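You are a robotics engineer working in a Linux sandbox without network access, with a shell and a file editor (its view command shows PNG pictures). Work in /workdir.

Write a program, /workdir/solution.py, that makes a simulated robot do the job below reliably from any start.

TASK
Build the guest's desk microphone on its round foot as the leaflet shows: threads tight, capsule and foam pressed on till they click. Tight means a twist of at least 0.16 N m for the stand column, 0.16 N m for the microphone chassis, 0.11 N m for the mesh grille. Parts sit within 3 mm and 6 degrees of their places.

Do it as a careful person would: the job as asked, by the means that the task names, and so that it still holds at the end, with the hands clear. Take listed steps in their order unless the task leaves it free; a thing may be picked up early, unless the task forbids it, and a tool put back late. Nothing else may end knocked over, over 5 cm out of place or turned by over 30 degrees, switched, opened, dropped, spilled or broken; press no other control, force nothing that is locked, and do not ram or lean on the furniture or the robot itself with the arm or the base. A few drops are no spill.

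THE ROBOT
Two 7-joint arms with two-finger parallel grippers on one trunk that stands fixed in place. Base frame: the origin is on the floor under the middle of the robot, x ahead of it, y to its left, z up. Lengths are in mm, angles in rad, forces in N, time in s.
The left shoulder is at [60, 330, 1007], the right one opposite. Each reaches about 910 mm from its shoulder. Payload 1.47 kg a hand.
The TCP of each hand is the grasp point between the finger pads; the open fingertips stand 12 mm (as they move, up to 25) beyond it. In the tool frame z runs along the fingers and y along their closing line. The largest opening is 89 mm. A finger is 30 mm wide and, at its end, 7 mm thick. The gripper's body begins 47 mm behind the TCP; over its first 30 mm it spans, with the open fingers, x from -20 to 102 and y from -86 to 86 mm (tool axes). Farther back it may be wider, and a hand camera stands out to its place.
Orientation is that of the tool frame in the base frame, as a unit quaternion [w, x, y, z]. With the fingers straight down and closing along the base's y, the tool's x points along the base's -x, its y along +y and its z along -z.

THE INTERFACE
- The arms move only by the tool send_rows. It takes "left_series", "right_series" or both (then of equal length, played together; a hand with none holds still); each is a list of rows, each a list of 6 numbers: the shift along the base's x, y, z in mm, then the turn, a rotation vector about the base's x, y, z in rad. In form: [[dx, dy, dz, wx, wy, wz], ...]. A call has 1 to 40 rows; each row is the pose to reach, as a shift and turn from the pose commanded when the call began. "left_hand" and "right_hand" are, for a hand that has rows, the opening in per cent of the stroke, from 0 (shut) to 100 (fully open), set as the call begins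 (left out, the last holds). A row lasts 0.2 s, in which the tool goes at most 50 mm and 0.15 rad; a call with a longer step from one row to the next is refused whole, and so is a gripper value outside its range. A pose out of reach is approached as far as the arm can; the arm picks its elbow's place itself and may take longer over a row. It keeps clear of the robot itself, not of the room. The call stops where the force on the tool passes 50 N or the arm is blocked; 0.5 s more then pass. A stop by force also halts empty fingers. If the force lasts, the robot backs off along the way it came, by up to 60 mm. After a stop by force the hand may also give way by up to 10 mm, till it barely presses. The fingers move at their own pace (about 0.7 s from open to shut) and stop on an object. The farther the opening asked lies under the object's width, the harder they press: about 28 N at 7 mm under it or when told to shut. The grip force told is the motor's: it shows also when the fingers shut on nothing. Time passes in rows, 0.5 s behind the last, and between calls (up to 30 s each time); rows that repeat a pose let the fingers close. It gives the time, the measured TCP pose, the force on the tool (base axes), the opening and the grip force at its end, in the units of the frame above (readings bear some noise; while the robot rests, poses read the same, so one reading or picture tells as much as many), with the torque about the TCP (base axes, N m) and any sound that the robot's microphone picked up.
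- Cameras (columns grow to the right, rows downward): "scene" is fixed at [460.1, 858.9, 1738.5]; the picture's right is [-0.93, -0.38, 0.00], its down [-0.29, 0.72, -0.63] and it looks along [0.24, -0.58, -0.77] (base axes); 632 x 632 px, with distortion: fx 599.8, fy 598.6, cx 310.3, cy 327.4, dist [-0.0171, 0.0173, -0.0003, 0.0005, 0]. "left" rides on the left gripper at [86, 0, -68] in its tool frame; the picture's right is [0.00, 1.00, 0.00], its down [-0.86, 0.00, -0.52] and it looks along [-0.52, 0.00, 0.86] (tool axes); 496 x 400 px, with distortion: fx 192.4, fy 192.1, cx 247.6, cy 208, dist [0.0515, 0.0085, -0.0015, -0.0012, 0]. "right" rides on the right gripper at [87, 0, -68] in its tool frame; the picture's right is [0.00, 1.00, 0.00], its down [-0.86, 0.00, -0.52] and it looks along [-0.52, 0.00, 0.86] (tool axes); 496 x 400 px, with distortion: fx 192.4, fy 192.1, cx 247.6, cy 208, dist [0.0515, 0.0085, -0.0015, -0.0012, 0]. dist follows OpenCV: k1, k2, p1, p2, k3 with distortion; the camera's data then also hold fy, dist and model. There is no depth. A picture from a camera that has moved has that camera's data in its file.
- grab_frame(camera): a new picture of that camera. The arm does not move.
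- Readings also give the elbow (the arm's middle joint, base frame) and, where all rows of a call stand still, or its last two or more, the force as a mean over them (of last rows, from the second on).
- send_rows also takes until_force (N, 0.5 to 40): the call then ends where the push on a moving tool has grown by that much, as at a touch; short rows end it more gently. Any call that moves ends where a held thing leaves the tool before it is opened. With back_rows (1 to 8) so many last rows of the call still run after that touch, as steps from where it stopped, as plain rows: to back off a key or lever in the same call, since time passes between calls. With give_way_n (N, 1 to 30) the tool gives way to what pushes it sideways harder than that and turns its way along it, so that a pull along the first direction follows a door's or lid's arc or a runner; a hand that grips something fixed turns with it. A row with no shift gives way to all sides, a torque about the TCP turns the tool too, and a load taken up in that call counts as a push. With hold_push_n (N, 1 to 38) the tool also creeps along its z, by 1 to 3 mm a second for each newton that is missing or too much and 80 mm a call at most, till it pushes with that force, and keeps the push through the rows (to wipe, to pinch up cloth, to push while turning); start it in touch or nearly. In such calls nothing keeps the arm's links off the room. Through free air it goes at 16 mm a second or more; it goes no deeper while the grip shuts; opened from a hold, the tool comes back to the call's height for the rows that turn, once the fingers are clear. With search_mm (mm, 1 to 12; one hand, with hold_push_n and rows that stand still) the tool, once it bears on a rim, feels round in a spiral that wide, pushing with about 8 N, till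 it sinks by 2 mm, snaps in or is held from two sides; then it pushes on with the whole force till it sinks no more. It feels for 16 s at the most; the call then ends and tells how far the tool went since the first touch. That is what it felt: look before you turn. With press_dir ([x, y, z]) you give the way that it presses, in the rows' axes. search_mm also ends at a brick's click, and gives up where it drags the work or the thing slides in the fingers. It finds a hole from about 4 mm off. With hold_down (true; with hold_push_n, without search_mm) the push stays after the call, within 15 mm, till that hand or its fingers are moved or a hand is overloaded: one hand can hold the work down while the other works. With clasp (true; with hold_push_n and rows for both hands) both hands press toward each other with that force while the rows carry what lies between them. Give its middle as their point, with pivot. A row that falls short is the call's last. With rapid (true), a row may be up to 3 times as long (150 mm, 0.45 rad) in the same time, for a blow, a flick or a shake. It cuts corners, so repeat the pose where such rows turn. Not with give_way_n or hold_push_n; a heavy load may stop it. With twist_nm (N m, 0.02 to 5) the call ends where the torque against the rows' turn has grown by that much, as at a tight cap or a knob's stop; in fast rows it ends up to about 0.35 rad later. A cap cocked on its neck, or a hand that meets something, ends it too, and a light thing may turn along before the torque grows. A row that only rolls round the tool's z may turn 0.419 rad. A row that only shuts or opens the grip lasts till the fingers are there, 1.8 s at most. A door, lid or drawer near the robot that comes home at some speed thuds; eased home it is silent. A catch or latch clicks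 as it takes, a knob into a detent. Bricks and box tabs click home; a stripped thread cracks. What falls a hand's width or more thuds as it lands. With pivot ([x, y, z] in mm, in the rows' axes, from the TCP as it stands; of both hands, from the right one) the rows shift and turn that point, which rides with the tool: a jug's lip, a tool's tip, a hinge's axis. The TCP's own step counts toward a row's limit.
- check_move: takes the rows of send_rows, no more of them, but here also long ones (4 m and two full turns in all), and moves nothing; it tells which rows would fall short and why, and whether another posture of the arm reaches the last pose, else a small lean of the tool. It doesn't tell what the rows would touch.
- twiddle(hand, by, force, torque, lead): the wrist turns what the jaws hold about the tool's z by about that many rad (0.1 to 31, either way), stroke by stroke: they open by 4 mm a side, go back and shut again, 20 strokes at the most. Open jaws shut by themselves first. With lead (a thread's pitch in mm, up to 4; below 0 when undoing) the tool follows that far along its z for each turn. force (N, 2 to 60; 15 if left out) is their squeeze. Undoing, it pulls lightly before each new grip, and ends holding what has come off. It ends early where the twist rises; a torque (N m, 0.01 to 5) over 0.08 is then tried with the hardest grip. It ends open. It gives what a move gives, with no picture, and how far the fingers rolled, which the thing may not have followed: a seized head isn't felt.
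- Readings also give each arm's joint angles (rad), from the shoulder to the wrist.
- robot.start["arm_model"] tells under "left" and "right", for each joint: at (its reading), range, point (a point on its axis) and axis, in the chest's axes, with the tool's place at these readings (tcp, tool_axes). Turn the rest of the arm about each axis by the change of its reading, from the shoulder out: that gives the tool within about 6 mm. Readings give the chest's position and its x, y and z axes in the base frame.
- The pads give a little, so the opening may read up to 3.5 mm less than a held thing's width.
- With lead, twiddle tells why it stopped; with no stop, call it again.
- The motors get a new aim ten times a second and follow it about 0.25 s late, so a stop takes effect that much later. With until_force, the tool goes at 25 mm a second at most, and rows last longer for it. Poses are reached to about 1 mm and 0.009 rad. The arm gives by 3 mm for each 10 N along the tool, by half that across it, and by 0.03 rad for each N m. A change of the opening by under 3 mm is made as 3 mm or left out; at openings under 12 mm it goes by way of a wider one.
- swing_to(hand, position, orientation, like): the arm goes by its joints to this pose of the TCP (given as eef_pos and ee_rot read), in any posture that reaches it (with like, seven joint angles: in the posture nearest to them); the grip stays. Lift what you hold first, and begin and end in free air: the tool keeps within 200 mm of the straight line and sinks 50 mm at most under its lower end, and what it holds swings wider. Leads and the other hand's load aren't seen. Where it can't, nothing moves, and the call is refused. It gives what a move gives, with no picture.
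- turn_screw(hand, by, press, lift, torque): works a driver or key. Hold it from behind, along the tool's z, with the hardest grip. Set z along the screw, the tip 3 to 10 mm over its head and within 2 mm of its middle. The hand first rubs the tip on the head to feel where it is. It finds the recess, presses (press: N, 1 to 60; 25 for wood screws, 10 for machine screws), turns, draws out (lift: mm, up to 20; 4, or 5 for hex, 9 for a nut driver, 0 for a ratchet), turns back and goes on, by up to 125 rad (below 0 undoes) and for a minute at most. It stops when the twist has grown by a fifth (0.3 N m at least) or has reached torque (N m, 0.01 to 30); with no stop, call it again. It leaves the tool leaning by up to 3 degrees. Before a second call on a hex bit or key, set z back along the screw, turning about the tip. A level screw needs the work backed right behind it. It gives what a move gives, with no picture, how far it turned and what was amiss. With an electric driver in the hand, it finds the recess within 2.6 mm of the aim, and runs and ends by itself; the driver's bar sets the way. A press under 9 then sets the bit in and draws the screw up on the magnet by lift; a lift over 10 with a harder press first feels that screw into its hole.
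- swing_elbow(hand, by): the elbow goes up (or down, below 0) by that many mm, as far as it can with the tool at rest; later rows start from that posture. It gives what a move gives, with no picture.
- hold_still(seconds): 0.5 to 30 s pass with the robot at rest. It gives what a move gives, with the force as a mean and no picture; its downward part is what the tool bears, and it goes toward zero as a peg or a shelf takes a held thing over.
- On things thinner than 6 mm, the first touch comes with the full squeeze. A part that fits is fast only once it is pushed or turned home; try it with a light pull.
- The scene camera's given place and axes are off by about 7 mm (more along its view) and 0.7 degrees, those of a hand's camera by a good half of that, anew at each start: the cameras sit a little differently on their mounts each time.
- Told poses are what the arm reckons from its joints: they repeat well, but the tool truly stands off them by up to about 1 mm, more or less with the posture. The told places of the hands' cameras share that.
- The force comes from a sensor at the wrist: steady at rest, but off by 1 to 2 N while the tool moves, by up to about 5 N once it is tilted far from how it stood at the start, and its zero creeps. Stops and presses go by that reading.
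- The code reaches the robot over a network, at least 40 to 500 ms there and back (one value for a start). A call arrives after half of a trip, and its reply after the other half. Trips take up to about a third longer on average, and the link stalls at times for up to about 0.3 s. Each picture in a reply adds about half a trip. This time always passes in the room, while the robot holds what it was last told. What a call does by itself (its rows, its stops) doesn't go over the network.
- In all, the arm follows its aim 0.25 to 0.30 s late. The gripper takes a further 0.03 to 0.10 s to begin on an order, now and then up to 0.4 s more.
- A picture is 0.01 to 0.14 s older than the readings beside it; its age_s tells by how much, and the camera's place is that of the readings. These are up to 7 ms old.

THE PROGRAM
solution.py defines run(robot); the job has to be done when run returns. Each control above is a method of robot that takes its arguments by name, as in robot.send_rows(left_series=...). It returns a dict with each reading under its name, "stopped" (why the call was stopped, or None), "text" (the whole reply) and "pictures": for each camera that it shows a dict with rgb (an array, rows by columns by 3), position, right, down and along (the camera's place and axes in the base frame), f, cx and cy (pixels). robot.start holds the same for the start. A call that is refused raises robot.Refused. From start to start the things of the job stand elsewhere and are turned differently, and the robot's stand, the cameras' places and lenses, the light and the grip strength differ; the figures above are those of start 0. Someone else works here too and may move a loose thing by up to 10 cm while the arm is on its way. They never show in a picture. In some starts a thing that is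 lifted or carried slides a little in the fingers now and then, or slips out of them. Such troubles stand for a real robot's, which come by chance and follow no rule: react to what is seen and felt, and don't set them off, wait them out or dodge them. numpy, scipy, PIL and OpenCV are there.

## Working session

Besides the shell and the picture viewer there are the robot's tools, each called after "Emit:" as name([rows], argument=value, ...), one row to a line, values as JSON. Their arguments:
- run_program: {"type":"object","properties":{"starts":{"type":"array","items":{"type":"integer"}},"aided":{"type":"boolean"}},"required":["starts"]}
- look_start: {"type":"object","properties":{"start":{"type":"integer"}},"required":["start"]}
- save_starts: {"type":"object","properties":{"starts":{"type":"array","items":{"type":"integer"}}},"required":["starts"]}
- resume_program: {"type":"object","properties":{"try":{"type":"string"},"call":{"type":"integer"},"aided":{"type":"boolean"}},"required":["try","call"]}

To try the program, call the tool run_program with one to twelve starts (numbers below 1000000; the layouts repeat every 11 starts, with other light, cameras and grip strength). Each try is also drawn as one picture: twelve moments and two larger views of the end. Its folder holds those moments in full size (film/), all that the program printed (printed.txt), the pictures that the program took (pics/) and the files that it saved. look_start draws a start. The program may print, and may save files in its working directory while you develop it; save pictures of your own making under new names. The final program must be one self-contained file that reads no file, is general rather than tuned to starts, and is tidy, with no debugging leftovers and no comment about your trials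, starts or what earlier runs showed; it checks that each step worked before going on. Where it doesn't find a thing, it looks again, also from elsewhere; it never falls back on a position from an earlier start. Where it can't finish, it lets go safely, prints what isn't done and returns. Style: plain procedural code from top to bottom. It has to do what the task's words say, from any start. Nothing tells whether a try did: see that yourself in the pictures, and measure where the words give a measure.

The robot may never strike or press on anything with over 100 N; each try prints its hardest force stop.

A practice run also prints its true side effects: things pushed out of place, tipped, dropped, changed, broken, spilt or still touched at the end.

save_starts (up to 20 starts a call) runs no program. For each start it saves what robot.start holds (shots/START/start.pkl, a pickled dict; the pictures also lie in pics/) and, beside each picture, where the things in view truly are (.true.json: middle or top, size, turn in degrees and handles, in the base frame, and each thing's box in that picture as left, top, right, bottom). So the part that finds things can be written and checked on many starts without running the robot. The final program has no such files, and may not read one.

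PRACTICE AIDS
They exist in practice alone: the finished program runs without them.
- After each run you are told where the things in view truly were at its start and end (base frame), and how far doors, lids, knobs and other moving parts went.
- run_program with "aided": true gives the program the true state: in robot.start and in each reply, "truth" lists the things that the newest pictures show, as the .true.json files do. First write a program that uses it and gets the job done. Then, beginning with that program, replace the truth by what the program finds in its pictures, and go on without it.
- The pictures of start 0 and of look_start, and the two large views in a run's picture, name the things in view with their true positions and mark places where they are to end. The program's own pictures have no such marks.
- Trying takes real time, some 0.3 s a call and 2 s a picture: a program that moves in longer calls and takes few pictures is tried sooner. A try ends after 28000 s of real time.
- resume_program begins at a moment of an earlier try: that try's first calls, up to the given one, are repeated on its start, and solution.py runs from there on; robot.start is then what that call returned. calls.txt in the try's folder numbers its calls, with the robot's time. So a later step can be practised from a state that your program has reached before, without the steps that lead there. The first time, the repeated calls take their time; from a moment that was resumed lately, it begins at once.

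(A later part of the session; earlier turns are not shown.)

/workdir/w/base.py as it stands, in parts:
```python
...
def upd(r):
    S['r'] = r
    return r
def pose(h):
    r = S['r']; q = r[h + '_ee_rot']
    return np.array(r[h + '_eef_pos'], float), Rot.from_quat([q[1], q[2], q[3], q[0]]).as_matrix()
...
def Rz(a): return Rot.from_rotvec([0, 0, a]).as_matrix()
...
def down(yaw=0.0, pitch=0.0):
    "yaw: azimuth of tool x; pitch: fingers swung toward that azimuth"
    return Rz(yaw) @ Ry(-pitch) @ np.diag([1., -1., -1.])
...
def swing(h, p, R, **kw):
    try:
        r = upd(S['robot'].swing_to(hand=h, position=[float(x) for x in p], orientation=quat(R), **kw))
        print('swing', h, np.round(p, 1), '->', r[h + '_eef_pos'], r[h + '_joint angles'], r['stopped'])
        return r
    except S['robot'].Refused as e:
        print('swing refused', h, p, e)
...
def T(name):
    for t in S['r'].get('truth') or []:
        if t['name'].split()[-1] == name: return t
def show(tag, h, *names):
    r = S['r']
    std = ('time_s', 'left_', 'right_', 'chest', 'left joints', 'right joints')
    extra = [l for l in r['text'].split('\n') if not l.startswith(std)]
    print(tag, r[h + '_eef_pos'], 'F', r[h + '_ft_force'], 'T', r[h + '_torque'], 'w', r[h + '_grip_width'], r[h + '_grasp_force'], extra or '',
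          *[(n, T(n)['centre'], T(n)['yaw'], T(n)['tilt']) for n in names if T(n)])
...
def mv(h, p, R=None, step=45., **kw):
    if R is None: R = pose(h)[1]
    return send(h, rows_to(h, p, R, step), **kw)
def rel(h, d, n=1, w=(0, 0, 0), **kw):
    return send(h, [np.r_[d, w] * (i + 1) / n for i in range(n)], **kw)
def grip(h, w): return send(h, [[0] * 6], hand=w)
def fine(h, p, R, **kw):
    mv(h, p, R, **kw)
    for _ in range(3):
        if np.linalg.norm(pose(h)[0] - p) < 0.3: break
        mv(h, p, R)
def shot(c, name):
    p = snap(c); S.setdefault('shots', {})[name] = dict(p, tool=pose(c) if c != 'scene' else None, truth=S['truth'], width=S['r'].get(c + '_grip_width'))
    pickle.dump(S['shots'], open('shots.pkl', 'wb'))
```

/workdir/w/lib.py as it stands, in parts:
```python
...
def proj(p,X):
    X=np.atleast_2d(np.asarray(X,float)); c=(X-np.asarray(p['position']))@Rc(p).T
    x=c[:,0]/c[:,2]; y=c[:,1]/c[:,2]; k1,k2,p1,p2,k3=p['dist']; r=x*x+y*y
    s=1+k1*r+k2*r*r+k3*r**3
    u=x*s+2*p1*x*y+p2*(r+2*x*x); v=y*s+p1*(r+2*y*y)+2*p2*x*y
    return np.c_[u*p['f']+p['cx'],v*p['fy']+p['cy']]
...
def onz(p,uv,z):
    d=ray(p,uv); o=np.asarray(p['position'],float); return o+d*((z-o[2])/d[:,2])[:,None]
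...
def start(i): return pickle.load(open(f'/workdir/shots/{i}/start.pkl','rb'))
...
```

```bash
cd /workdir; head -n 24 $(ls -d runs/* | tail -1)/printed.txt
```

```text
swing left [ 450  350 1000] -> [449.4, 349.8, 999.6] [-1.089, -0.487, 0.883, 2.225, 0.391, 1.265, -0.391] None
swing right [ 480 -150 1000] -> [480.5, -150.2, 1000.3] [0.379, -0.063, 0.026, 2.016, 0.0, 1.187, 0.401] None
over [618.5, 39.9, 868.4] F [0.3, 0.1, -0.4] T [-0.01, 0.05, 0.0] w 29.7 0.1  ('foot', [620.0, 50.0, 772.0], -90.0, 0)
0.2 [619.3, 39.8, 869.3] [0.0, 1.0, 0.001, 0.0]
0.2 [619.8, 40.6, 869.3] [0.0, 1.0, 0.001, 0.0]
0.2 [619.7, 40.6, 869.4] [0.0, 1.0, 0.001, 0.0]
0.2 [619.7, 40.6, 869.3] [0.0, 1.0, 0.001, 0.0]
0.2 [620.2, 41.4, 869.2] [0.0, 1.0, 0.001, 0.0]
0.2 [620.3, 41.3, 869.3] [0.0, 1.0, 0.001, 0.0]
-0.2 [620.3, 41.3, 869.3] [0.0, 1.0, 0.001, 0.0]
-0.2 [620.3, 41.3, 869.3] [0.0, 1.0, 0.001, 0.0]
-0.2 [620.0, 40.6, 869.3] [0.0, 1.0, 0.001, 0.0]
-0.2 [620.1, 40.8, 869.3] [0.0, 1.0, 0.001, 0.0]
-0.2 [620.1, 40.8, 869.4] [0.0, 1.0, 0.001, 0.0]
-0.2 [619.4, 39.8, 869.4] [0.0, 1.0, 0.001, 0.0]
-0.2 [619.4, 39.9, 869.3] [0.0, 1.0, 0.001, 0.0]
-0.2 [619.4, 39.9, 869.4] [0.0, 1.0, 0.001, 0.0]
fine [620.2, 49.9, 829.5] F [0.1, 0.0, 0.3] T [0.01, 0.01, -0.01] w 29.7 0.1  ('foot', [620.0, 50.0, 772.0], -90.0, 0)
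touch [620.2, 49.9, 793.7] F [0.1, -0.1, 0.7] T [0.0, 0.03, 0.0] w 29.9 0.3 ["stopped in row 20 (right hand): the force on the tool changed by as much as was asked; the commanded pose now lies on the row's line, as far along as the tool got"] ('foot', [620.0, 50.0, 772.0], -90.0, 0)
stay [620.2, 49.9, 793.7] F [0.1, 0.1, 0.3] T [-0.03, 0.04, 0.0] w 29.7 0.5  ('foot', [620.0, 50.0, 772.0], -90.0, 0)
up [620.2, 49.9, 798.6] F [0.1, 0.1, 0.0] T [-0.01, 0.02, -0.01] w 29.7 0.1  ('foot', [620.0, 50.0, 772.0], -90.0, 0)
grip [620.4, 49.1, 798.7] F [-0.1, -1.7, 0.0] T [-0.1, 0.05, -0.02] w 9.7 26.6  ('foot', [620.0, 50.0, 772.0], -90.0, 0)
lift [620.4, 49.1, 798.7] F [0.9, -2.2, -2.5] T [-0.02, -0.02, -0.01] w 9.7 26.5  ('foot', [620.0, 50.0, 772.0], -90.0, 0)
lift [620.4, 49.1, 798.7] F [2.4, -1.3, -5.5] T [0.0, -0.06, -0.02] w 9.7 26.9  ('foot', [620.0, 50.0, 772.0], -90.0, 0)
```

```bash
cd /workdir
cd w; python3 -c "
from lib import *
S=pickle.load(open('../runs/004_start18/shots.pkl','rb'))
def px(u,v): return [88+(u%640)/2-.25,(v%660)/2-.25]
print('edge',onz(S['cube1'],px(320,1104),750),onz(S['ring1'],px(1600,1119),750),onz(S['sleeve1'],px(960,1104),750))
print('tray',onz(S['cube1'],px(320,1042),760))
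for i in range(11):
    d=json.load(open(f'../shots/{i}/pics/000_scene.true.json'));T={t['name'].split()[-1]:t for t in d['things']}
    out=[]
    for n,s in (('ring',1),('chassis',-1)):
        a=np.radians(T[n]['yaw']);R=np.array([[np.cos(a),-np.sin(a)],[np.sin(a),np.cos(a)]])
        out+=[(T[n]['centre'][:2]+R@[s*55,-58]).round(),(T[n]['centre'][:2]+R@[s*55,162]).round()]
    print(i,*out,T.get('foot',{}).get('centre'),T.get('foot',{}).get('yaw'))
"
cd ..; cat > w/e1.py <<'E'
def tp(n): return np.array(T(n)['centre'][:2])
def pick(h, n, z, yaw, w, lift):
    R = down(yaw); c = tp(n)
    mv(h, [*c, max(pose(h)[0][2], z + 50)], R, hand=w)
    fine(h, [*tp(n), z + 45], R); fine(h, [*tp(n), z], R); grip(h, 0); show('grip ' + n, h, n)
    mv(h, [*tp(n), lift], R, step=20); rel(h, [0, 0, 0], 3); show('lifted', h, n)
def over(h, n, z, yaw, hi):
    R = down(yaw)
    mv(h, [*tp('foot'), hi], R, step=30)
    fine(h, [*tp('foot'), z], R)
    fine(h, [*(pose(h)[0][:2] + tp('foot') - tp(n)), z], R); show('over', h, n, 'foot')
def run(robot):
    S['robot'] = robot; upd(robot.start)
    h = 'left'; R = down(-.6)
    swing('right', [400, -400, 1000], down(0))
    swing(h, [450, 100, 950], R)
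    mv(h, [*tp('foot'), 850], R, hand=30); fine(h, [*tp('foot'), 798], R); grip(h, 0)
    mv(h, [530, 30, 798], R, step=8); show('dragged', h, 'foot'); grip(h, 30); rel(h, [0, 0, 60], 2)
    pick(h, 'ring', 779, -1.57, 65, 835)
    over(h, 'ring', 825, -1.57, 835); shot(h, 'ring')
    rel(h, [0, 0, -40], 20, until_force=4); show('down', h, 'ring', 'foot')
    grip(h, 60); rel(h, [0, 0, 90], 3); show('left', h, 'ring', 'foot')
    pick(h, 'column', 812, -1.57, 50, 865)
    over(h, 'column', 857, -1.57, 865); shot(h, 'column')
    rel(h, [0, 0, -30], 30, until_force=4); show('down', h, 'column', 'foot')
    for i in range(6):
        rel(h, [0, 0, 0], 1, w=(0, 0, -.15)); show('turn', h, 'column')
    for i in range(5):
        upd(robot.twiddle(hand=h, by=4., force=25, torque=.25, lead=1.5)); show('tw', h, 'column', 'foot')
E
cat w/base.py w/e1.py > solution.py
```

```text
edge [[426.04173195 413.37313917 750.        ]] [[424.99925763 204.41934313 750.        ]] [[ 419.98532878 -251.00947996  750.        ]]
tray [[456.47311537 413.40869404 760.        ]]
0 [528.  92.] [748. 104.] [ 543. -117.] [ 762. -136.] None None
1 [509. 194.] [729. 186.] [536. -56.] [756. -60.] None None
2 [481. 104.] [700. 123.] [ 484. -115.] [ 703. -130.] None None
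3 [514. 142.] [734. 127.] [ 493. -149.] [ 711. -126.] [670.0, 0.0, 772.0] -90.0
4 [578.  57.] [798.  61.] [ 543. -201.] [ 763. -193.] None None
5 [558. 175.] [778. 183.] [588. -76.] [808. -88.] None None
6 [516. 150.] [735. 165.] [494. -77.] [714. -69.] None None
7 [447. 150.] [667. 146.] [475. -90.] [ 694. -113.] [620.0, 50.0, 772.0] -90.0
8 [507. 190.] [727. 171.] [493. -88.] [713. -69.] [670.0, 50.0, 772.0] -90.0
9 [501.  66.] [721.  51.] [ 496. -166.] [ 716. -158.] [670.0, -50.0, 772.0] -90.0
10 [559. 122.] [778. 141.] [ 558. -143.] [ 778. -135.] [720.0, 0.0, 772.0] -90.0
```

Emit:
run_program(starts=[7], aided=true)

```text
start 7: the program crashed; ended at 62 s after 45 calls; force stops 0; side effects: mic column is still touched; picture: runs/006_start7/film.png
truly, at the start (base frame, mm): damper ring middle [506.0, 204.0, 759.0], turned -91.0 degrees; logo cube middle [508.0, 414.0, 772.0], turned -91.0 degrees; shock mount middle [602.0, 373.0, 775.0], turned -91.0 degrees; preamp board middle [508.0, -350.0, 781.0], turned -96.0 degrees; body sleeve middle [517.0, -250.0, 786.0], turned -96.0 degrees; pop screen middle [620.0, 196.0, 868.0], turned -91.0 degrees; stand column middle [507.0, 309.0, 795.0], turned -91.0 degrees; microphone chassis middle [527.0, -151.0, 798.0], turned -96.0 degrees; microphone capsule middle [627.0, -161.0, 769.0], turned -96.0 degrees; mesh grille middle [616.0, -260.0, 779.0], turned -96.0 degrees; foam windscreen middle [606.0, -360.0, 781.0], turned -96.0 degrees; microphone parts tray middle [567.0, -255.0, 758.0], turned -96.0 degrees; stand parts tray middle [562.0, 313.0, 762.0], turned -91.0 degrees; round stand foot middle [620.0, 50.0, 772.0], turned -90.0 degrees; host boom swivel middle [764.0, -137.0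, 847.0], turned to -0.0 degrees (shut 0.0, open 40.0); guest boom swivel middle [754.0, 221.0, 847.0], turned to -0.0 degrees (shut 0.0, open 40.0)
truly, at the end (base frame, mm): damper ring middle [534.0, 34.0, 775.0], turned -91.0 degrees; logo cube middle [486.0, 577.0, 772.0], turned -85.0 degrees; shock mount middle [584.0, 544.0, 775.0], turned -86.0 degrees; preamp board middle [508.0, -350.0, 781.0], turned -96.0 degrees; body sleeve middle [517.0, -250.0, 786.0], turned -96.0 degrees; stand column middle [495.0, 473.0, 849.0], turned -85.0 degrees; microphone chassis middle [527.0, -151.0, 798.0], turned -96.0 degrees; stand parts tray middle [548.0, 483.0, 762.0], turned -86.0 degrees; dial middle [630.0, 681.0, 798.0], turned to 0.0 degrees (shut 0.0, open 355.0); kitchen timer middle [630.0, 681.0, 767.0], turned -80.0 degrees; highlighter cap middle [746.0, 516.0, 759.0], turned 8.0 degrees; highlighter middle [752.0, 469.0, 758.0], turned 8.0 degrees; sponge middle [760.0, 600.0, 766.0]; microphone parts tray middle [567.0, -255.0, 758.0], turned -96.0 degrees; marker pen middle [810.0, 460.0, 758.0], turned -5.0 degrees; sticky notes middle [780.0, 335.0, 755.0], turned -84.0 degrees
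truly, parts that move: host boom swivel turns from 0 (shut) to 40 (open) degrees: -0 at the start, -0 to -0 on the way, -0 at the end; guest boom swivel turns from 0 (shut) to 40 (open) degrees: -0 at the start, -0 to -0 on the way, -0 at the end; guest fader slides from 0 (shut) to 60 (open) mm: 60 at the start, 60 to 60 on the way, 60 at the end; guest mute button slides from 0 (shut) to 2 (open) mm: -0 at the start, -0 to -0 on the way, -0 at the end; dial turns from 0 (shut) to 355 (open) degrees: 0 at the start, 0 to 0 on the way, 0 at the end
swing right [ 400 -400 1000] -> [399.9, -400.2, 999.7] [-0.632, -0.469, 0.361, 2.363, 0.176, 1.23, -0.367] None
swing left [450 100 950] -> [450.4, 99.8, 949.5] [0.532, -0.031, 0.0, 2.129, 0.0, 1.051, -0.068] None
dragged [534.2, 33.4, 797.4] F [6.8, 2.0, 0.1] T [-0.05, -0.11, 0.0] w 9.7 27.1  ('foot', [535.0, 33.0, 772.0], -90.0, 0)
grip ring [505.5, 204.4, 778.9] F [0.1, -0.4, 0.2] T [0.05, 0.0, 0.01] w 40.5 26.3  ('ring', [506.0, 204.0, 759.0], -91.0, 0)
lifted [506.4, 203.6, 834.5] F [-0.2, -0.4, -0.5] T [0.06, -0.02, 0.0] w 40.5 26.3  ('ring', [507.0, 203.0, 815.0], -91.0, 0)
over [533.5, 34.4, 824.5] F [-0.2, -0.2, 0.1] T [0.04, -0.04, 0.0] w 40.5 26.1  ('ring', [534.0, 34.0, 805.0], -91.0, 0) ('foot', [535.0, 33.0, 772.0], -90.0, 0)
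down [533.9, 34.5, 794.6] F [-0.1, -0.2, 0.6] T [0.03, -0.01, -0.01] w 40.5 26.4 ["stopped in row 18 (left hand): the force on the tool changed by as much as was asked; the commanded pose now lies on the row's line, as far along as the tool got"] ('ring', [534.0, 34.0, 775.0], -91.0, 0) ('foot', [535.0, 33.0, 772.0], -90.0, 0)
left [533.9, 34.2, 885.3] F [-0.7, -0.5, 0.0] T [0.07, -0.1, 0.0] w 59.6 0.0  ('ring', [534.0, 34.0, 775.0], -91.0, 0) ('foot', [535.0, 33.0, 772.0], -90.0, 0)
grip column [494.5, 473.0, 811.2] F [0.8, -0.1, 0.2] T [0.03, 0.05, 0.01] w 23.9 26.3  ('column', [495.0, 473.0, 795.0], -85.0, 0)
lifted [494.6, 473.3, 866.0] F [0.0, 0.1, -1.1] T [-0.01, 0.01, -0.01] w 23.9 27.2  ('column', [495.0, 473.0, 849.0], -85.0, 0)
Traceback (most recent call last):
  File "solution.py", line 90, in run
    over(h, 'column', 857, -1.57, 865); shot(h, 'column')
    ~~~~^^^^^^^^^^^^^^^^^^^^^^^^^^^^^^
  File "solution.py", line 75, in over
    mv(h, [*tp('foot'), hi], R, step=30)
            ~~^^^^^^^^
  File "solution.py", line 67, in tp
    def tp(n): return np.array(T(n)['centre'][:2])
                               ~~~~^^^^^^^^^^
TypeError: 'NoneType' object is not subscriptable
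```

```bash
cd /workdir; head -n 19 $(ls -d runs/* | tail -1)/printed.txt
```

```text
swing right [ 400 -400 1000] -> [399.9, -400.2, 999.7] [-0.632, -0.469, 0.361, 2.363, 0.176, 1.23, -0.367] None
swing left [450 100 950] -> [450.4, 99.8, 949.5] [0.532, -0.031, 0.0, 2.129, 0.0, 1.051, -0.068] None
dragged [534.2, 33.4, 797.4] F [6.8, 2.0, 0.1] T [-0.05, -0.11, 0.0] w 9.7 27.1  ('foot', [535.0, 33.0, 772.0], -90.0, 0)
grip ring [505.5, 204.4, 778.9] F [0.1, -0.4, 0.2] T [0.05, 0.0, 0.01] w 40.5 26.3  ('ring', [506.0, 204.0, 759.0], -91.0, 0)
lifted [506.4, 203.6, 834.5] F [-0.2, -0.4, -0.5] T [0.06, -0.02, 0.0] w 40.5 26.3  ('ring', [507.0, 203.0, 815.0], -91.0, 0)
over [533.5, 34.4, 824.5] F [-0.2, -0.2, 0.1] T [0.04, -0.04, 0.0] w 40.5 26.1  ('ring', [534.0, 34.0, 805.0], -91.0, 0) ('foot', [535.0, 33.0, 772.0], -90.0, 0)
down [533.9, 34.5, 794.6] F [-0.1, -0.2, 0.6] T [0.03, -0.01, -0.01] w 40.5 26.4 ["stopped in row 18 (left hand): the force on the tool changed by as much as was asked; the commanded pose now lies on the row's line, as far along as the tool got"] ('ring', [534.0, 34.0, 775.0], -91.0, 0) ('foot', [535.0, 33.0, 772.0], -90.0, 0)
left [533.9, 34.2, 885.3] F [-0.7, -0.5, 0.0] T [0.07, -0.1, 0.0] w 59.6 0.0  ('ring', [534.0, 34.0, 775.0], -91.0, 0) ('foot', [535.0, 33.0, 772.0], -90.0, 0)
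grip column [494.5, 473.0, 811.2] F [0.8, -0.1, 0.2] T [0.03, 0.05, 0.01] w 23.9 26.3  ('column', [495.0, 473.0, 795.0], -85.0, 0)
lifted [494.6, 473.3, 866.0] F [0.0, 0.1, -1.1] T [-0.01, 0.01, -0.01] w 23.9 27.2  ('column', [495.0, 473.0, 849.0], -85.0, 0)
Traceback (most recent call last):
  File "solution.py", line 90, in run
    over(h, 'column', 857, -1.57, 865); shot(h, 'column')
    ~~~~^^^^^^^^^^^^^^^^^^^^^^^^^^^^^^
  File "solution.py", line 75, in over
```

View /workdir/runs/006_start7/film.png

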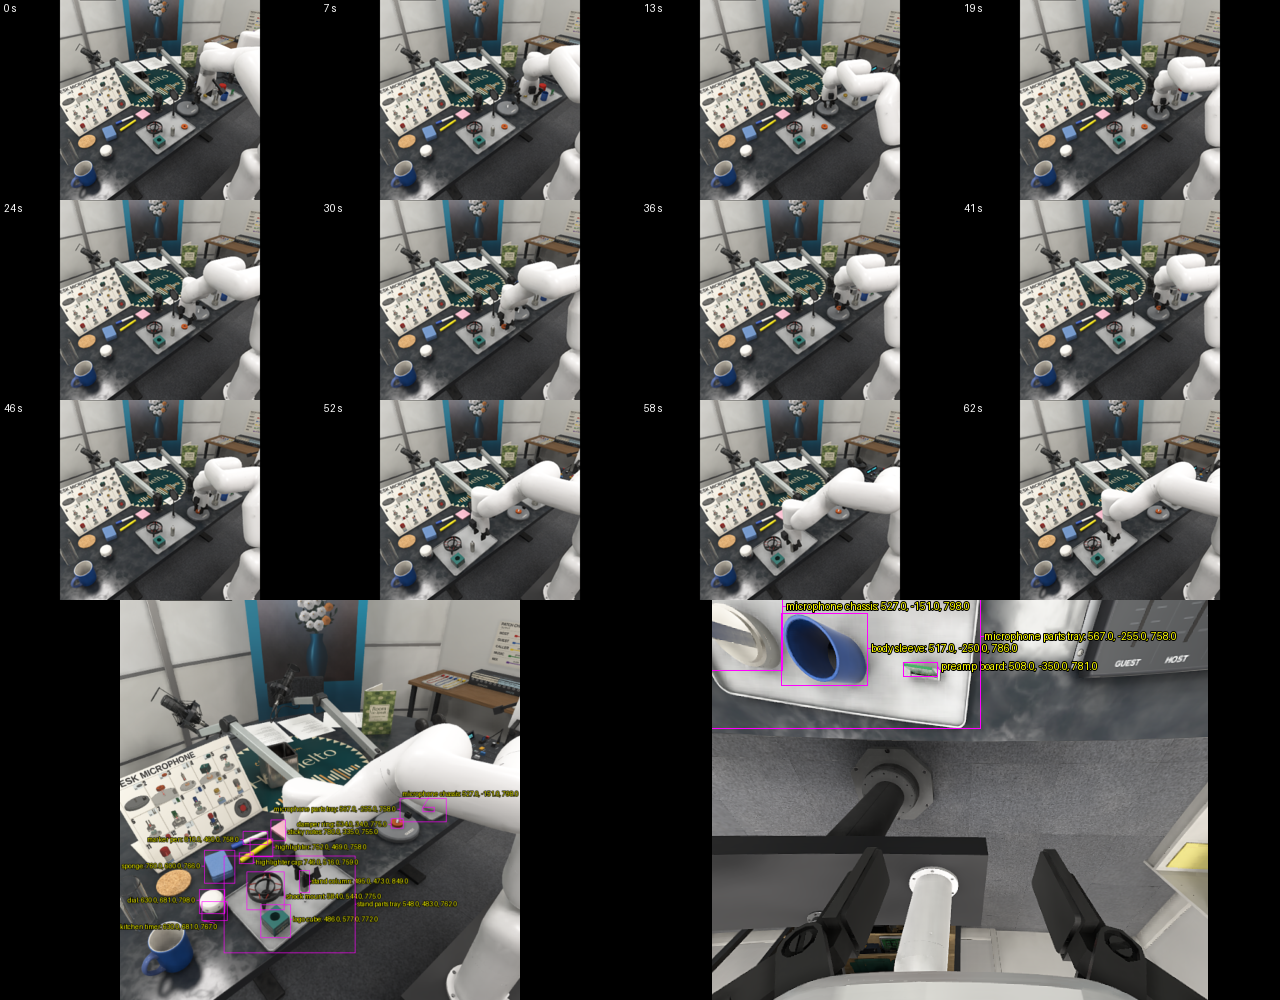

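```bash
cd /workdir; tr '\n' ';' < runs/006_start7/calls.txt; ls runs/006_start7/film
```

```text
1 3.2 s swing_to;2 7.0 s swing_to;3 9.1 s send_rows;4 10.2 s send_rows;5 11.1 s send_rows;6 12.0 s send_rows;7 13.0 s send_rows;8 14.3 s send_rows;9 17.4 s send_rows;10 18.9 s send_rows;11 20.3 s send_rows;12 22.4 s send_rows;13 23.3 s send_rows;14 24.2 s send_rows;15 25.3 s send_rows;16 26.2 s send_rows;17 27.1 s send_rows;18 28.1 s send_rows;19 30.0 s send_rows;20 31.3 s send_rows;21 32.6 s send_rows;22 34.5 s send_rows;23 35.6 s send_rows;24 36.5 s send_rows;25 37.4 s send_rows;26 38.4 s send_rows;27 39.3 s send_rows;28 40.2 s send_rows;29 41.1 s send_rows;30 42.0 s send_rows;31 42.2 s grab_frame;32 46.5 s send_rows;33 47.6 s send_rows;34 48.9 s send_rows;35 51.0 s send_rows;36 52.4 s send_rows;37 53.2 s send_rows;38 54.2 s send_rows;39 55.3 s send_rows;40 56.2 s send_rows;41 57.2 s send_rows;42 58.1 s send_rows;43 59.5 s send_rows;44 60.8 s send_rows;45 62.1 s send_rows;00_0s.png
01_7s.png
02_13s.png
03_19s.png
04_24s.png
05_30s.png
06_36s.png
07_41s.png
08_46s.png
09_52s.png
10_58s.png
11_62s.png
```

```bash
cd /workdir; cp w/e1.py w/e2.py; cat > w/e1.py <<'E'
def run(robot):
    S['robot'] = robot; upd(robot.start)
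    p = robot.start['pictures']['scene']; h = 'right'
    c = p['position'] + 560 * p['along'] + 170 * p['down']
    R = np.c_[p['right'], np.cross(p['down'], p['right']), p['down']]
    swing(h, c, R); shot('scene', 'a'); S['shots']['a']['tool'] = pose(h)
    mv(h, c, R @ Rz(np.pi / 2)); shot('scene', 'b'); S['shots']['b']['tool'] = pose(h)
    grip(h, 45); shot('scene', 'c'); S['shots']['c']['tool'] = pose(h)
    grip(h, 0); shot('scene', 'd'); S['shots']['d']['tool'] = pose(h)
    shot(h, 'e')
E
cat w/base.py w/e1.py > solution.py
```

```text
(no output)
```

Emit:
run_program(starts=[4])

```text
start 4: the program ran to its end; ended at 11 s after 9 calls; force stops 0; side effects: none; picture: runs/007_start4/film.png
truly, at the start (base frame, mm): damper ring middle [635.0, 113.0, 759.0], turned -89.0 degrees; logo cube middle [633.0, 323.0, 772.0], turned -89.0 degrees; shock mount middle [728.0, 284.0, 775.0], turned -89.0 degrees; preamp board middle [611.0, -454.0, 781.0], turned -88.0 degrees; body sleeve middle [606.0, -354.0, 786.0], turned -88.0 degrees; pop screen middle [750.0, 107.0, 868.0], turned -89.0 degrees; stand column middle [634.0, 218.0, 795.0], turned -89.0 degrees; microphone chassis middle [603.0, -254.0, 798.0], turned -88.0 degrees; microphone capsule middle [703.0, -251.0, 769.0], turned -88.0 degrees; mesh grille middle [706.0, -351.0, 779.0], turned -88.0 degrees; foam windscreen middle [709.0, -451.0, 781.0], turned -88.0 degrees; mug middle [660.0, 730.0, 797.0], turned 110.0 degrees; dial middle [730.0, 580.0, 798.0], turned to 0.0 degrees (shut 0.0, open 355.0); kitchen timer middle [730.0, 580.0, 767.0], turned -80.0 degrees; tall glass middle [820.0, 740.0, 825.0], turned -90.0 degrees; music fader middle [630.0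, -785.0, 788.0], slid to 0.0 (shut 0.0, open 60.0)
truly, at the end (base frame, mm): damper ring middle [635.0, 113.0, 759.0], turned -89.0 degrees; logo cube middle [633.0, 323.0, 772.0], turned -89.0 degrees; shock mount middle [728.0, 284.0, 775.0], turned -89.0 degrees; preamp board middle [611.0, -454.0, 781.0], turned -88.0 degrees; body sleeve middle [606.0, -354.0, 786.0], turned -88.0 degrees; pop screen middle [750.0, 107.0, 868.0], turned -89.0 degrees; stand column middle [634.0, 218.0, 795.0], turned -89.0 degrees; microphone capsule middle [703.0, -251.0, 769.0], turned -88.0 degrees; mesh grille middle [706.0, -351.0, 779.0], turned -88.0 degrees; foam windscreen middle [709.0, -451.0, 781.0], turned -88.0 degrees; mug middle [660.0, 730.0, 797.0], turned 110.0 degrees; dial middle [730.0, 580.0, 798.0], turned to 0.0 degrees (shut 0.0, open 355.0); kitchen timer middle [730.0, 580.0, 767.0], turned -80.0 degrees; music fader middle [630.0, -785.0, 788.0], slid to 0.0 (shut 0.0, open 60.0); guest fader middle [690.0, -685.0, 788.0], slid to 60.0 (shut 0.0, open 60.0); host fader middle [690.0, -735.0, 788.0], slid to 60.0 (shut 0.0, open 60.0)
truly, parts that move: dial turns from 0 (shut) to 355 (open) degrees: 0 at the start, 0 to 0 on the way, 0 at the end; music fader slides from 0 (shut) to 60 (open) mm: 0 at the start, 0 to 0 on the way, 0 at the end; guest fader slides from 0 (shut) to 60 (open) mm: 60 at the start, 60 to 60 on the way, 60 at the end; host fader slides from 0 (shut) to 60 (open) mm: 60 at the start, 60 to 60 on the way, 60 at the end
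swing right [ 448.7 -624.2 1053.4] -> [448.9, -624.2, 1053.1] [-0.454, -0.049, 0.066, 1.96, -0.642, 1.253, 0.141] None
```

```bash
cd /workdir/w; cat $(ls -d ../runs/* | tail -1)/printed.txt; python3 -c "
from lib import *
S=pickle.load(open(sorted(glob.glob('../runs/*'))[-1]+'/shots.pkl','rb'))
out=[]
for k,ax in zip('abcd',(0,1,1,1)):
    p=S[k];t,R=p['tool']
    w=130 if k=='a' else 100
    u,v=np.meshgrid(np.arange(-w,w,.5),np.arange(-310,40,.5))
    X=t+u.reshape(-1,1)*R[:,ax]+v.reshape(-1,1)*R[:,2]
    uv=proj(p,X).astype(np.float32)
    im=cv2.remap(p['rgb'][:,:,::-1],uv[:,0].reshape(u.shape),uv[:,1].reshape(u.shape),cv2.INTER_CUBIC)
    im=(255*(im/255.)**.7).astype(np.uint8)
    for a in range(-120,121,20):
        for b in range(-300,40,20):
            cv2.circle(im,(2*(a+w),2*(b+310)),3 if a%100==0 and b%100==0 else 1,(0,0,255),-1)
    out.append(im)
cv2.imwrite('a.png',np.hstack(out))
"
```

```text
swing right [ 448.7 -624.2 1053.4] -> [448.9, -624.2, 1053.1] [-0.454, -0.049, 0.066, 1.96, -0.642, 1.253, 0.141] None
```

View /workdir/w/a.png

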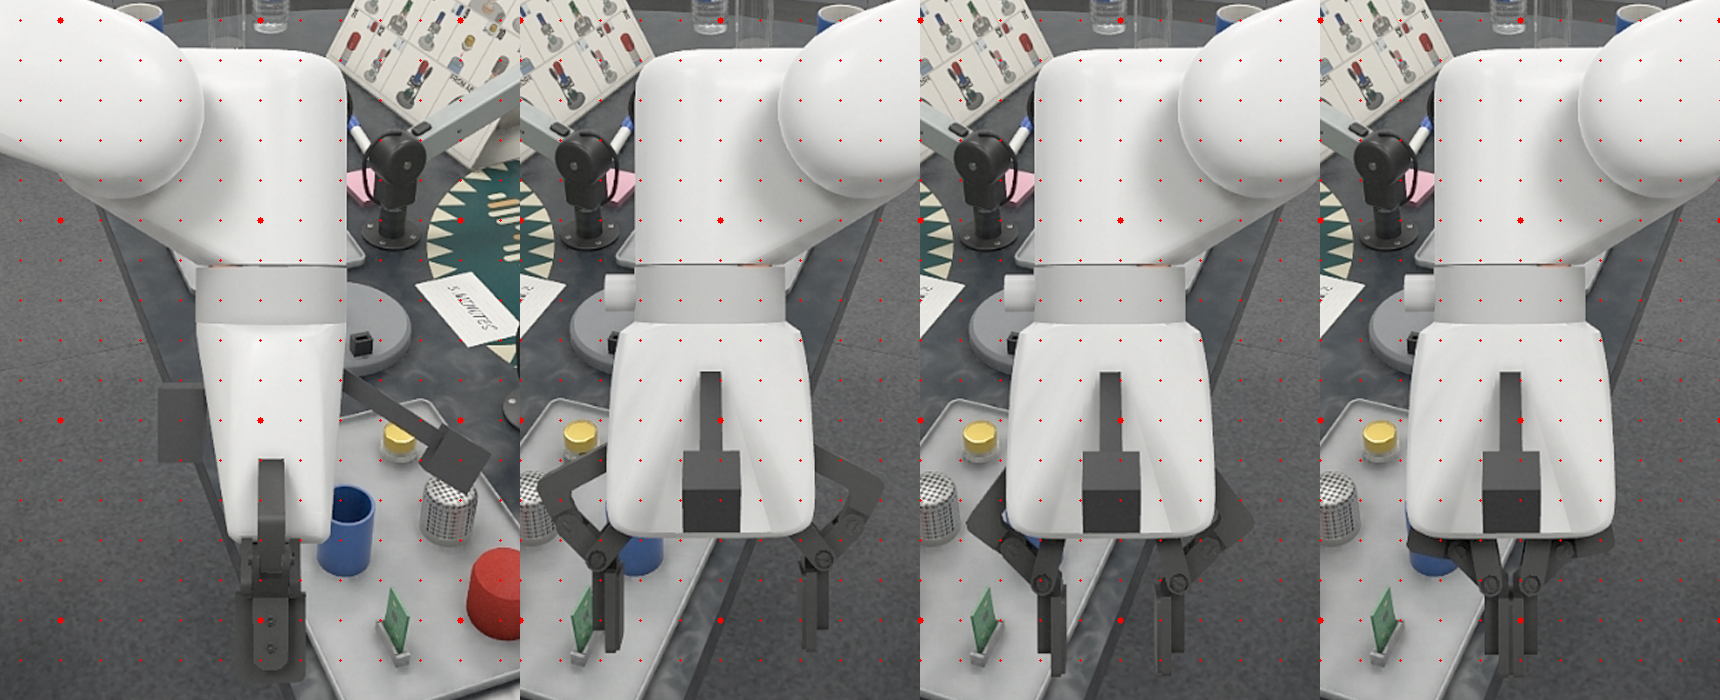

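```bash
cd /workdir
python3 - <<'E'
s=open('w/base.py').read()
s=s.replace("""    for t in S['r'].get('truth') or []:
        if t['name'].split()[-1] == name: return t
""","""    return S.get('T', {}).get(name)
""").replace("""    S['r'] = r
""","""    S['r'] = r
    for t in r.get('truth') or []: S.setdefault('T', {})[t['name'].split()[-1]] = t
""").replace("extra = [l for","extra = [l.replace('the force on the tool changed by as much as was asked', 'force').split('; the commanded')[0] for")
open('w/base.py','w').write(s)
s=open('w/e2.py').read()
open('w/e2.py','w').write(s[:s.index('def run')])
E
cat > w/e1.py <<'E'
def run(robot):
    S['robot'] = robot; upd(robot.start)
    h = 'left'; R = down(-1.57)
    mv(h, [470, 120, 885], R); mv(h, [470, 300, 885], R)
    pick(h, 'column', 812, -1.57, 50, 865)
    mv(h, [470, 300, 865], R); mv(h, [470, 120, 865], R)
    over(h, 'column', 857, -1.57, 865); shot(h, 'column')
    rel(h, [0, 0, -30], 30, until_force=4); show('down', h, 'column', 'foot')
    for i in range(3):
        rel(h, [0, 0, 0], 1, w=(0, 0, -.3)); show('turn', h, 'column')
    for i in range(5):
        upd(robot.twiddle(hand=h, by=4., force=25, torque=.25, lead=1.5)); show('tw', h, 'column', 'foot')
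    print(S['r'].keys())
E
cat w/base.py w/e2.py w/e1.py > solution.py
```

```text
(no output)
```

Emit:
resume_program(try="006_start7", call=34, aided=true)

```text
start 7: the program ran to its end; ended at 188 s after 32 calls; force stops 0; side effects: none; picture: runs/008_start7/film.png
truly, at the start (base frame, mm): damper ring middle [506.0, 204.0, 759.0], turned -91.0 degrees; logo cube middle [508.0, 414.0, 772.0], turned -91.0 degrees; shock mount middle [602.0, 373.0, 775.0], turned -91.0 degrees; preamp board middle [508.0, -350.0, 781.0], turned -96.0 degrees; body sleeve middle [517.0, -250.0, 786.0], turned -96.0 degrees; pop screen middle [620.0, 196.0, 868.0], turned -91.0 degrees; stand column middle [507.0, 309.0, 795.0], turned -91.0 degrees; microphone chassis middle [527.0, -151.0, 798.0], turned -96.0 degrees; microphone capsule middle [627.0, -161.0, 769.0], turned -96.0 degrees; mesh grille middle [616.0, -260.0, 779.0], turned -96.0 degrees; foam windscreen middle [606.0, -360.0, 781.0], turned -96.0 degrees; microphone parts tray middle [567.0, -255.0, 758.0], turned -96.0 degrees; stand parts tray middle [562.0, 313.0, 762.0], turned -91.0 degrees; round stand foot middle [620.0, 50.0, 772.0], turned -90.0 degrees; host boom swivel middle [764.0, -137.0, 847.0], turned to -0.0 degrees (shut 0.0, open 40.0); guest boom swivel middle [754.0, 221.0, 847.0], turned to -0.0 degrees (shut 0.0, open 40.0)
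truly, at the end (base frame, mm): damper ring middle [534.0, 34.0, 775.0], turned -91.0 degrees; logo cube middle [508.0, 414.0, 772.0], turned -91.0 degrees; shock mount middle [602.0, 373.0, 775.0], turned -91.0 degrees; preamp board middle [508.0, -350.0, 781.0], turned -96.0 degrees; body sleeve middle [517.0, -250.0, 786.0], turned -96.0 degrees; pop screen middle [621.0, 196.0, 868.0], turned -91.0 degrees; stand column middle [535.0, 33.0, 821.0], turned -102.0 degrees; microphone chassis middle [527.0, -151.0, 798.0], turned -96.0 degrees; mesh grille middle [616.0, -260.0, 779.0], turned -96.0 degrees; round stand foot middle [535.0, 33.0, 772.0], turned -90.0 degrees; index card middle [780.0, 50.0, 750.0], its own corners [[739.0, 111.0, 750.0], [745.0, -16.0, 750.0], [821.0, -12.0, 750.0], [815.0, 115.0, 750.0]], 100% lying open; host boom swivel middle [764.0, -137.0, 847.0], turned to -0.0 degrees (shut 0.0, open 40.0); guest boom swivel middle [754.0, 221.0, 847.0], turned to -0.0 degrees (shut 0.0, open 40.0); stand parts tray middle [562.0, 313.0, 762.0], turned -91.0 degrees; microphone parts tray middle [567.0, -255.0, 758.0], turned -96.0 degrees; music fader middle [530.0, -685.0, 788.0], slid to 0.0 (shut 0.0, open 60.0)
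truly, parts that move: host boom swivel turns from 0 (shut) to 40 (open) degrees: -0 at the start, -0 to -0 on the way, -0 at the end; guest boom swivel turns from 0 (shut) to 40 (open) degrees: -0 at the start, -0 to -0 on the way, -0 at the end; guest fader slides from 0 (shut) to 60 (open) mm: 60 at the start, 60 to 60 on the way, 60 at the end; guest mute button slides from 0 (shut) to 2 (open) mm: -0 at the start, -0 to -0 on the way, -0 at the end; music fader slides from 0 (shut) to 60 (open) mm: 0 at the start, 0 to 0 on the way, 0 at the end
rip column [507.2, 308.8, 812.1] F [-0.3, 0.3, -0.5] T [-0.04, -0.04, 0.0] w 23.9 27.1  ('column', [507.0, 309.0, 795.0], -91.0, 1)
lifted [506.5, 308.9, 865.0] F [0.1, 0.1, -0.6] T [-0.02, 0.02, 0.0] w 23.9 26.9  ('column', [507.0, 309.0, 848.0], -90.0, 1)
over [535.0, 33.5, 856.9] F [0.0, 0.2, -0.7] T [-0.02, 0.0, 0.0] w 23.9 26.9  ('column', [535.0, 33.0, 839.0], -95.0, 0) ('foot', [535.0, 33.0, 772.0], -90.0, 0)
down [534.5, 33.5, 842.9] F [-0.1, 0.1, 0.4] T [0.01, 0.0, -0.01] w 23.9 26.9 ['stopped in row 18 (left hand): force'] ('column', [535.0, 33.0, 825.0], -95.0, 0) ('foot', [535.0, 33.0, 772.0], -90.0, 0)
turn [534.6, 33.5, 842.8] F [-0.4, -0.4, 0.1] T [0.0, -0.05, 0.03] w 23.9 26.7  ('column', [535.0, 33.0, 825.0], -113.0, 0)
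turn [534.7, 33.4, 842.7] F [0.1, 0.2, 0.1] T [-0.01, -0.01, 0.02] w 23.9 27.0  ('column', [535.0, 33.0, 825.0], -130.0, 0)
turn [534.7, 33.4, 842.6] F [0.0, -0.6, 0.0] T [0.09, -0.01, -0.01] w 23.9 26.8  ('column', [535.0, 33.0, 825.0], -147.0, 0)
tw [534.6, 33.2, 841.8] F [0.0, -0.1, 0.2] T [0.02, 0.0, 0.0] w 36.1 0.0 ['fingers rolled: 3.997', 'strokes: 2'] ('column', [535.0, 33.0, 824.0], -16.0, 0) ('foot', [535.0, 33.0, 772.0], -90.0, 0)
tw [534.5, 33.0, 841.2] F [-0.1, 0.0, 0.2] T [0.01, -0.02, 0.0] w 36.1 0.0 ['fingers rolled: 3.997', 'strokes: 3'] ('column', [535.0, 33.0, 823.0], 115.0, 0) ('foot', [535.0, 33.0, 772.0], -90.0, 0)
tw [534.4, 33.2, 840.1] F [0.0, 0.3, 0.3] T [-0.05, 0.01, 0.0] w 36.1 0.0 ['fingers rolled: 3.997', 'strokes: 3'] ('column', [535.0, 33.0, 822.0], -115.0, 0) ('foot', [535.0, 33.0, 772.0], -90.0, 0)
tw [534.6, 33.8, 840.0] F [-0.1, 0.2, -0.2] T [-0.02, -0.02, 0.0] w 36.1 0.0 ['fingers rolled: 3.997', 'strokes: 3'] ('column', [535.0, 33.0, 821.0], 16.0, 0) ('foot', [535.0, 33.0, 772.0], -90.0, 0)
tw [534.6, 33.0, 839.7] F [-0.3, 0.2, 0.1] T [-0.02, -0.04, 0.0] w 36.1 0.0 ['fingers rolled: 2.007', 'strokes: 3', 'stopped: the twist at the wrist rose to the torque asked for'] ('column', [535.0, 33.0, 821.0], -102.0, 0) ('foot', [535.0, 33.0, 772.0], -90.0, 0)
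dict_keys(['stopped', 'text', 'time_s', 'left_eef_pos', 'left_ee_rot', 'left_ft_force', 'left_mean force', 'left_torque', 'left_grip_width', 'left_grasp_force', 'left_joint angles', 'left_elbow', 'right_eef_pos', 'right_ee_rot', 'right_ft_force', 'right_mean force', 'right_torque', 'right_grip_width', 'right_grasp_force', 'right_joint angles', 'right_elbow', 'chest position', 'chest axes', 'fingers rolled', 'strokes', 'truth', 'pictures'])
```

```bash
cd /workdir; head -c -1900 $(ls -d runs/* | tail -1)/printed.txt
```

```text
grip column [507.2, 308.8, 812.1] F [-0.3, 0.3, -0.5] T [-0.04, -0.04, 0.0] w 23.9 27.1  ('column', [507.0, 309.0, 795.0], -91.0, 1)
lifted [506.5, 308.9, 865.0] F [0.1, 0.1, -0.6] T [-0.02, 0.02, 0.0] w 23.9 26.9  ('column', [507.0, 309.0, 848.0], -90.0, 1)
over [535.0, 33.5, 856.9] F [0.0, 0.2, -0.7] T [-0.02, 0.0, 0.0] w 23.9 26.9  ('column', [535.0, 33.0, 839.0], -95.0, 0) ('foot', [535.0, 33.0, 772.0], -90.0, 0)
down [534.5, 33.5, 842.9] F [-0.1, 0.1, 0.4] T [0.01, 0.0, -0.01] w 23.9 26.9 ['stopped in row 18 (left hand): force'] ('column', [535.0, 33.0, 825.0], -95.0, 0) ('foot', [535.0, 3
```

```bash
cd /workdir; tail -n 2 runs/008_start7/calls.txt; cat > w/e1.py <<'E'
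def run(robot):
    S['robot'] = robot; upd(robot.start)
    h = 'left'; R = down(-1.57)
    rel(h, [0, 0, 60], 2); print(S['r']['left_joint angles'], S['r']['left_ee_rot'])
    mv(h, [450, 50, 900]); swing(h, [450, 50, 920], R, like=[.5, 0, 0, 2, 0, 1, -1]); mv(h, [460, 380, 885], R)
    pick(h, 'cube', 796, -1.59, 75, 900)
    mv(h, [460, 380, 900], R); mv(h, [460, 100, 915], R)
    over(h, 'cube', 900, -1.59, 915); shot(h, 'cube')
    rel(h, [0, 0, -85], 30, until_force=4); show('down', h, 'cube', 'foot')
    grip(h, 66); rel(h, [0, 0, 80], 3); show('left', h, 'cube')
    mv(h, [460, 100, 900], R); mv(h, [460, 380, 900], R); mv(h, [600, 380, 870], R)
    R = down(-1.59); fine(h, [*tp('mount'), 830], R); shot(h, 'm0')
    rel(h, [0, 0, -28], 14, until_force=3); show('in', h, 'mount'); shot(h, 'm1')
    grip(h, 0); show('grip', h, 'mount'); rel(h, [0, 0, 20], 4); show('lift', h, 'mount'); shot(h, 'm2')
E
cat w/base.py w/e2.py w/e1.py > solution.py
cat > w/sheet.py <<'E'
import sys
from lib import *
S=pickle.load(open(sorted(glob.glob('/workdir/runs/*'))[-1]+'/shots.pkl','rb'))
names=sys.argv[1:] or list(S)
ims=[cv2.resize(S[k]['rgb'][130:370,128:368,::-1] if S[k]['rgb'].shape[0]==400 else S[k]['rgb'][:,:,::-1],(480,480),interpolation=cv2.INTER_CUBIC) for k in names]
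n=min(4,len(ims))
while len(ims)%n: ims.append(ims[0]*0)
cv2.imwrite('/workdir/w/a.png',np.vstack([np.hstack(ims[i:i+n]) for i in range(0,len(ims),n)]))
E
```

```text
65 163.9 s twiddle
66 187.9 s twiddle
```

Emit:
resume_program(try="008_start7", call=66, aided=true)

```text
start 7: the program ran to its end; ended at 255 s after 44 calls; force stops 0; side effects: mic mount is still touched; picture: runs/009_start7/film.png
truly, at the start (base frame, mm): damper ring middle [506.0, 204.0, 759.0], turned -91.0 degrees; logo cube middle [508.0, 414.0, 772.0], turned -91.0 degrees; shock mount middle [602.0, 373.0, 775.0], turned -91.0 degrees; preamp board middle [508.0, -350.0, 781.0], turned -96.0 degrees; body sleeve middle [517.0, -250.0, 786.0], turned -96.0 degrees; pop screen middle [620.0, 196.0, 868.0], turned -91.0 degrees; stand column middle [507.0, 309.0, 795.0], turned -91.0 degrees; microphone chassis middle [527.0, -151.0, 798.0], turned -96.0 degrees; microphone capsule middle [627.0, -161.0, 769.0], turned -96.0 degrees; mesh grille middle [616.0, -260.0, 779.0], turned -96.0 degrees; foam windscreen middle [606.0, -360.0, 781.0], turned -96.0 degrees; microphone parts tray middle [567.0, -255.0, 758.0], turned -96.0 degrees; stand parts tray middle [562.0, 313.0, 762.0], turned -91.0 degrees; round stand foot middle [620.0, 50.0, 772.0], turned -90.0 degrees; host boom swivel middle [764.0, -137.0, 847.0], turned to -0.0 degrees (shut 0.0, open 40.0); guest boom swivel middle [754.0, 221.0, 847.0], turned to -0.0 degrees (shut 0.0, open 40.0)
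truly, at the end (base frame, mm): damper ring middle [534.0, 34.0, 775.0], turned -91.0 degrees; logo cube middle [535.0, 32.0, 798.0], turned -91.0 degrees; shock mount middle [602.0, 374.0, 795.0], turned -91.0 degrees; preamp board middle [508.0, -350.0, 781.0], turned -96.0 degrees; body sleeve middle [517.0, -250.0, 786.0], turned -96.0 degrees; pop screen middle [621.0, 197.0, 868.0], turned -91.0 degrees; stand column middle [535.0, 33.0, 821.0], turned -101.0 degrees; microphone chassis middle [527.0, -151.0, 798.0], turned -96.0 degrees; microphone capsule middle [627.0, -161.0, 769.0], turned -96.0 degrees; stand parts tray middle [562.0, 313.0, 762.0], turned -91.0 degrees; highlighter middle [752.0, 469.0, 758.0], turned 8.0 degrees; sticky notes middle [780.0, 335.0, 755.0], turned -84.0 degrees; highlighter cap middle [746.0, 516.0, 759.0], turned 8.0 degrees; marker pen middle [810.0, 460.0, 758.0], turned -5.0 degrees; marker pen cap middle [815.0, 506.0, 759.0], turned -5.0 degrees; sponge middle [760.0, 600.0, 766.0]
truly, parts that move: host boom swivel turns from 0 (shut) to 40 (open) degrees: -0 at the start, -0 to -0 on the way, -0 at the end; guest boom swivel turns from 0 (shut) to 40 (open) degrees: -0 at the start, -0 to -0 on the way, -0 at the end; music fader slides from 0 (shut) to 60 (open) mm: 0 at the start, 0 to 0 on the way, 0 at the end; dial turns from 0 (shut) to 355 (open) degrees: 0 at the start, 0 to 0 on the way, 0 at the end
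[0.375, 0.361, 0.209, 1.782, -0.087, 1.002, -0.045] [0.001, 0.946, -0.326, 0.003]
swing left [450  50 920] -> [450.0, 49.6, 920.4] [0.524, 0.082, 0.099, 2.084, -0.005, 0.972, -0.946] None
grip cube [507.9, 413.6, 796.1] F [-0.2, -0.1, -0.1] T [0.03, -0.03, 0.0] w 52.0 27.2  ('cube', [508.0, 414.0, 772.0], -91.0, 0)
lifted [507.4, 414.2, 899.5] F [-0.2, -0.1, -0.1] T [0.01, -0.03, 0.0] w 52.0 26.5  ('cube', [508.0, 414.0, 876.0], -91.0, 0)
over [534.9, 31.8, 900.1] F [-0.1, 0.1, -0.5] T [0.0, -0.02, 0.0] w 52.0 26.8  ('cube', [535.0, 32.0, 876.0], -90.0, 0) ('foot', [535.0, 33.0, 772.0], -90.0, 0)
down [534.7, 31.9, 822.3] F [0.1, -0.1, 0.9] T [0.01, -0.03, 0.0] w 52.0 26.3 ['stopped in row 30 (left hand): force'] ('cube', [535.0, 32.0, 798.0], -90.0, 0) ('foot', [535.0, 33.0, 772.0], -90.0, 0)
left [534.4, 32.6, 901.4] F [-0.7, -0.2, -0.2] T [0.05, -0.09, -0.01] w 66.5 0.1  ('cube', [535.0, 32.0, 798.0], -91.0, 0)
in [602.4, 373.2, 807.4] F [-0.2, 0.3, 0.6] T [-0.04, 0.01, 0.0] w 66.5 0.1 ['stopped in row 14 (left hand): force'] ('mount', [602.0, 373.0, 775.0], -91.0, 0)
grip [602.6, 373.2, 807.6] F [0.3, 0.4, 0.4] T [-0.06, 0.01, 0.0] w 63.7 26.1  ('mount', [603.0, 374.0, 775.0], -91.0, 0)
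lift [601.6, 373.2, 826.9] F [-0.4, 0.1, -0.5] T [-0.01, -0.04, -0.01] w 63.7 26.5  ('mount', [602.0, 374.0, 794.0], -91.0, 0)
```

```bash
cd /workdir/w; python3 sheet.py; tail -n 12 ../runs/009_start7/calls.txt | tr '\n' ';'
```

```text
99 241.3 s send_rows;100 242.8 s send_rows;101 244.6 s send_rows;102 245.5 s send_rows;103 246.4 s send_rows;104 247.3 s send_rows;105 247.5 s grab_frame;106 251.1 s send_rows;107 251.2 s grab_frame;108 253.0 s send_rows;109 254.5 s send_rows;110 254.7 s grab_frame;
```

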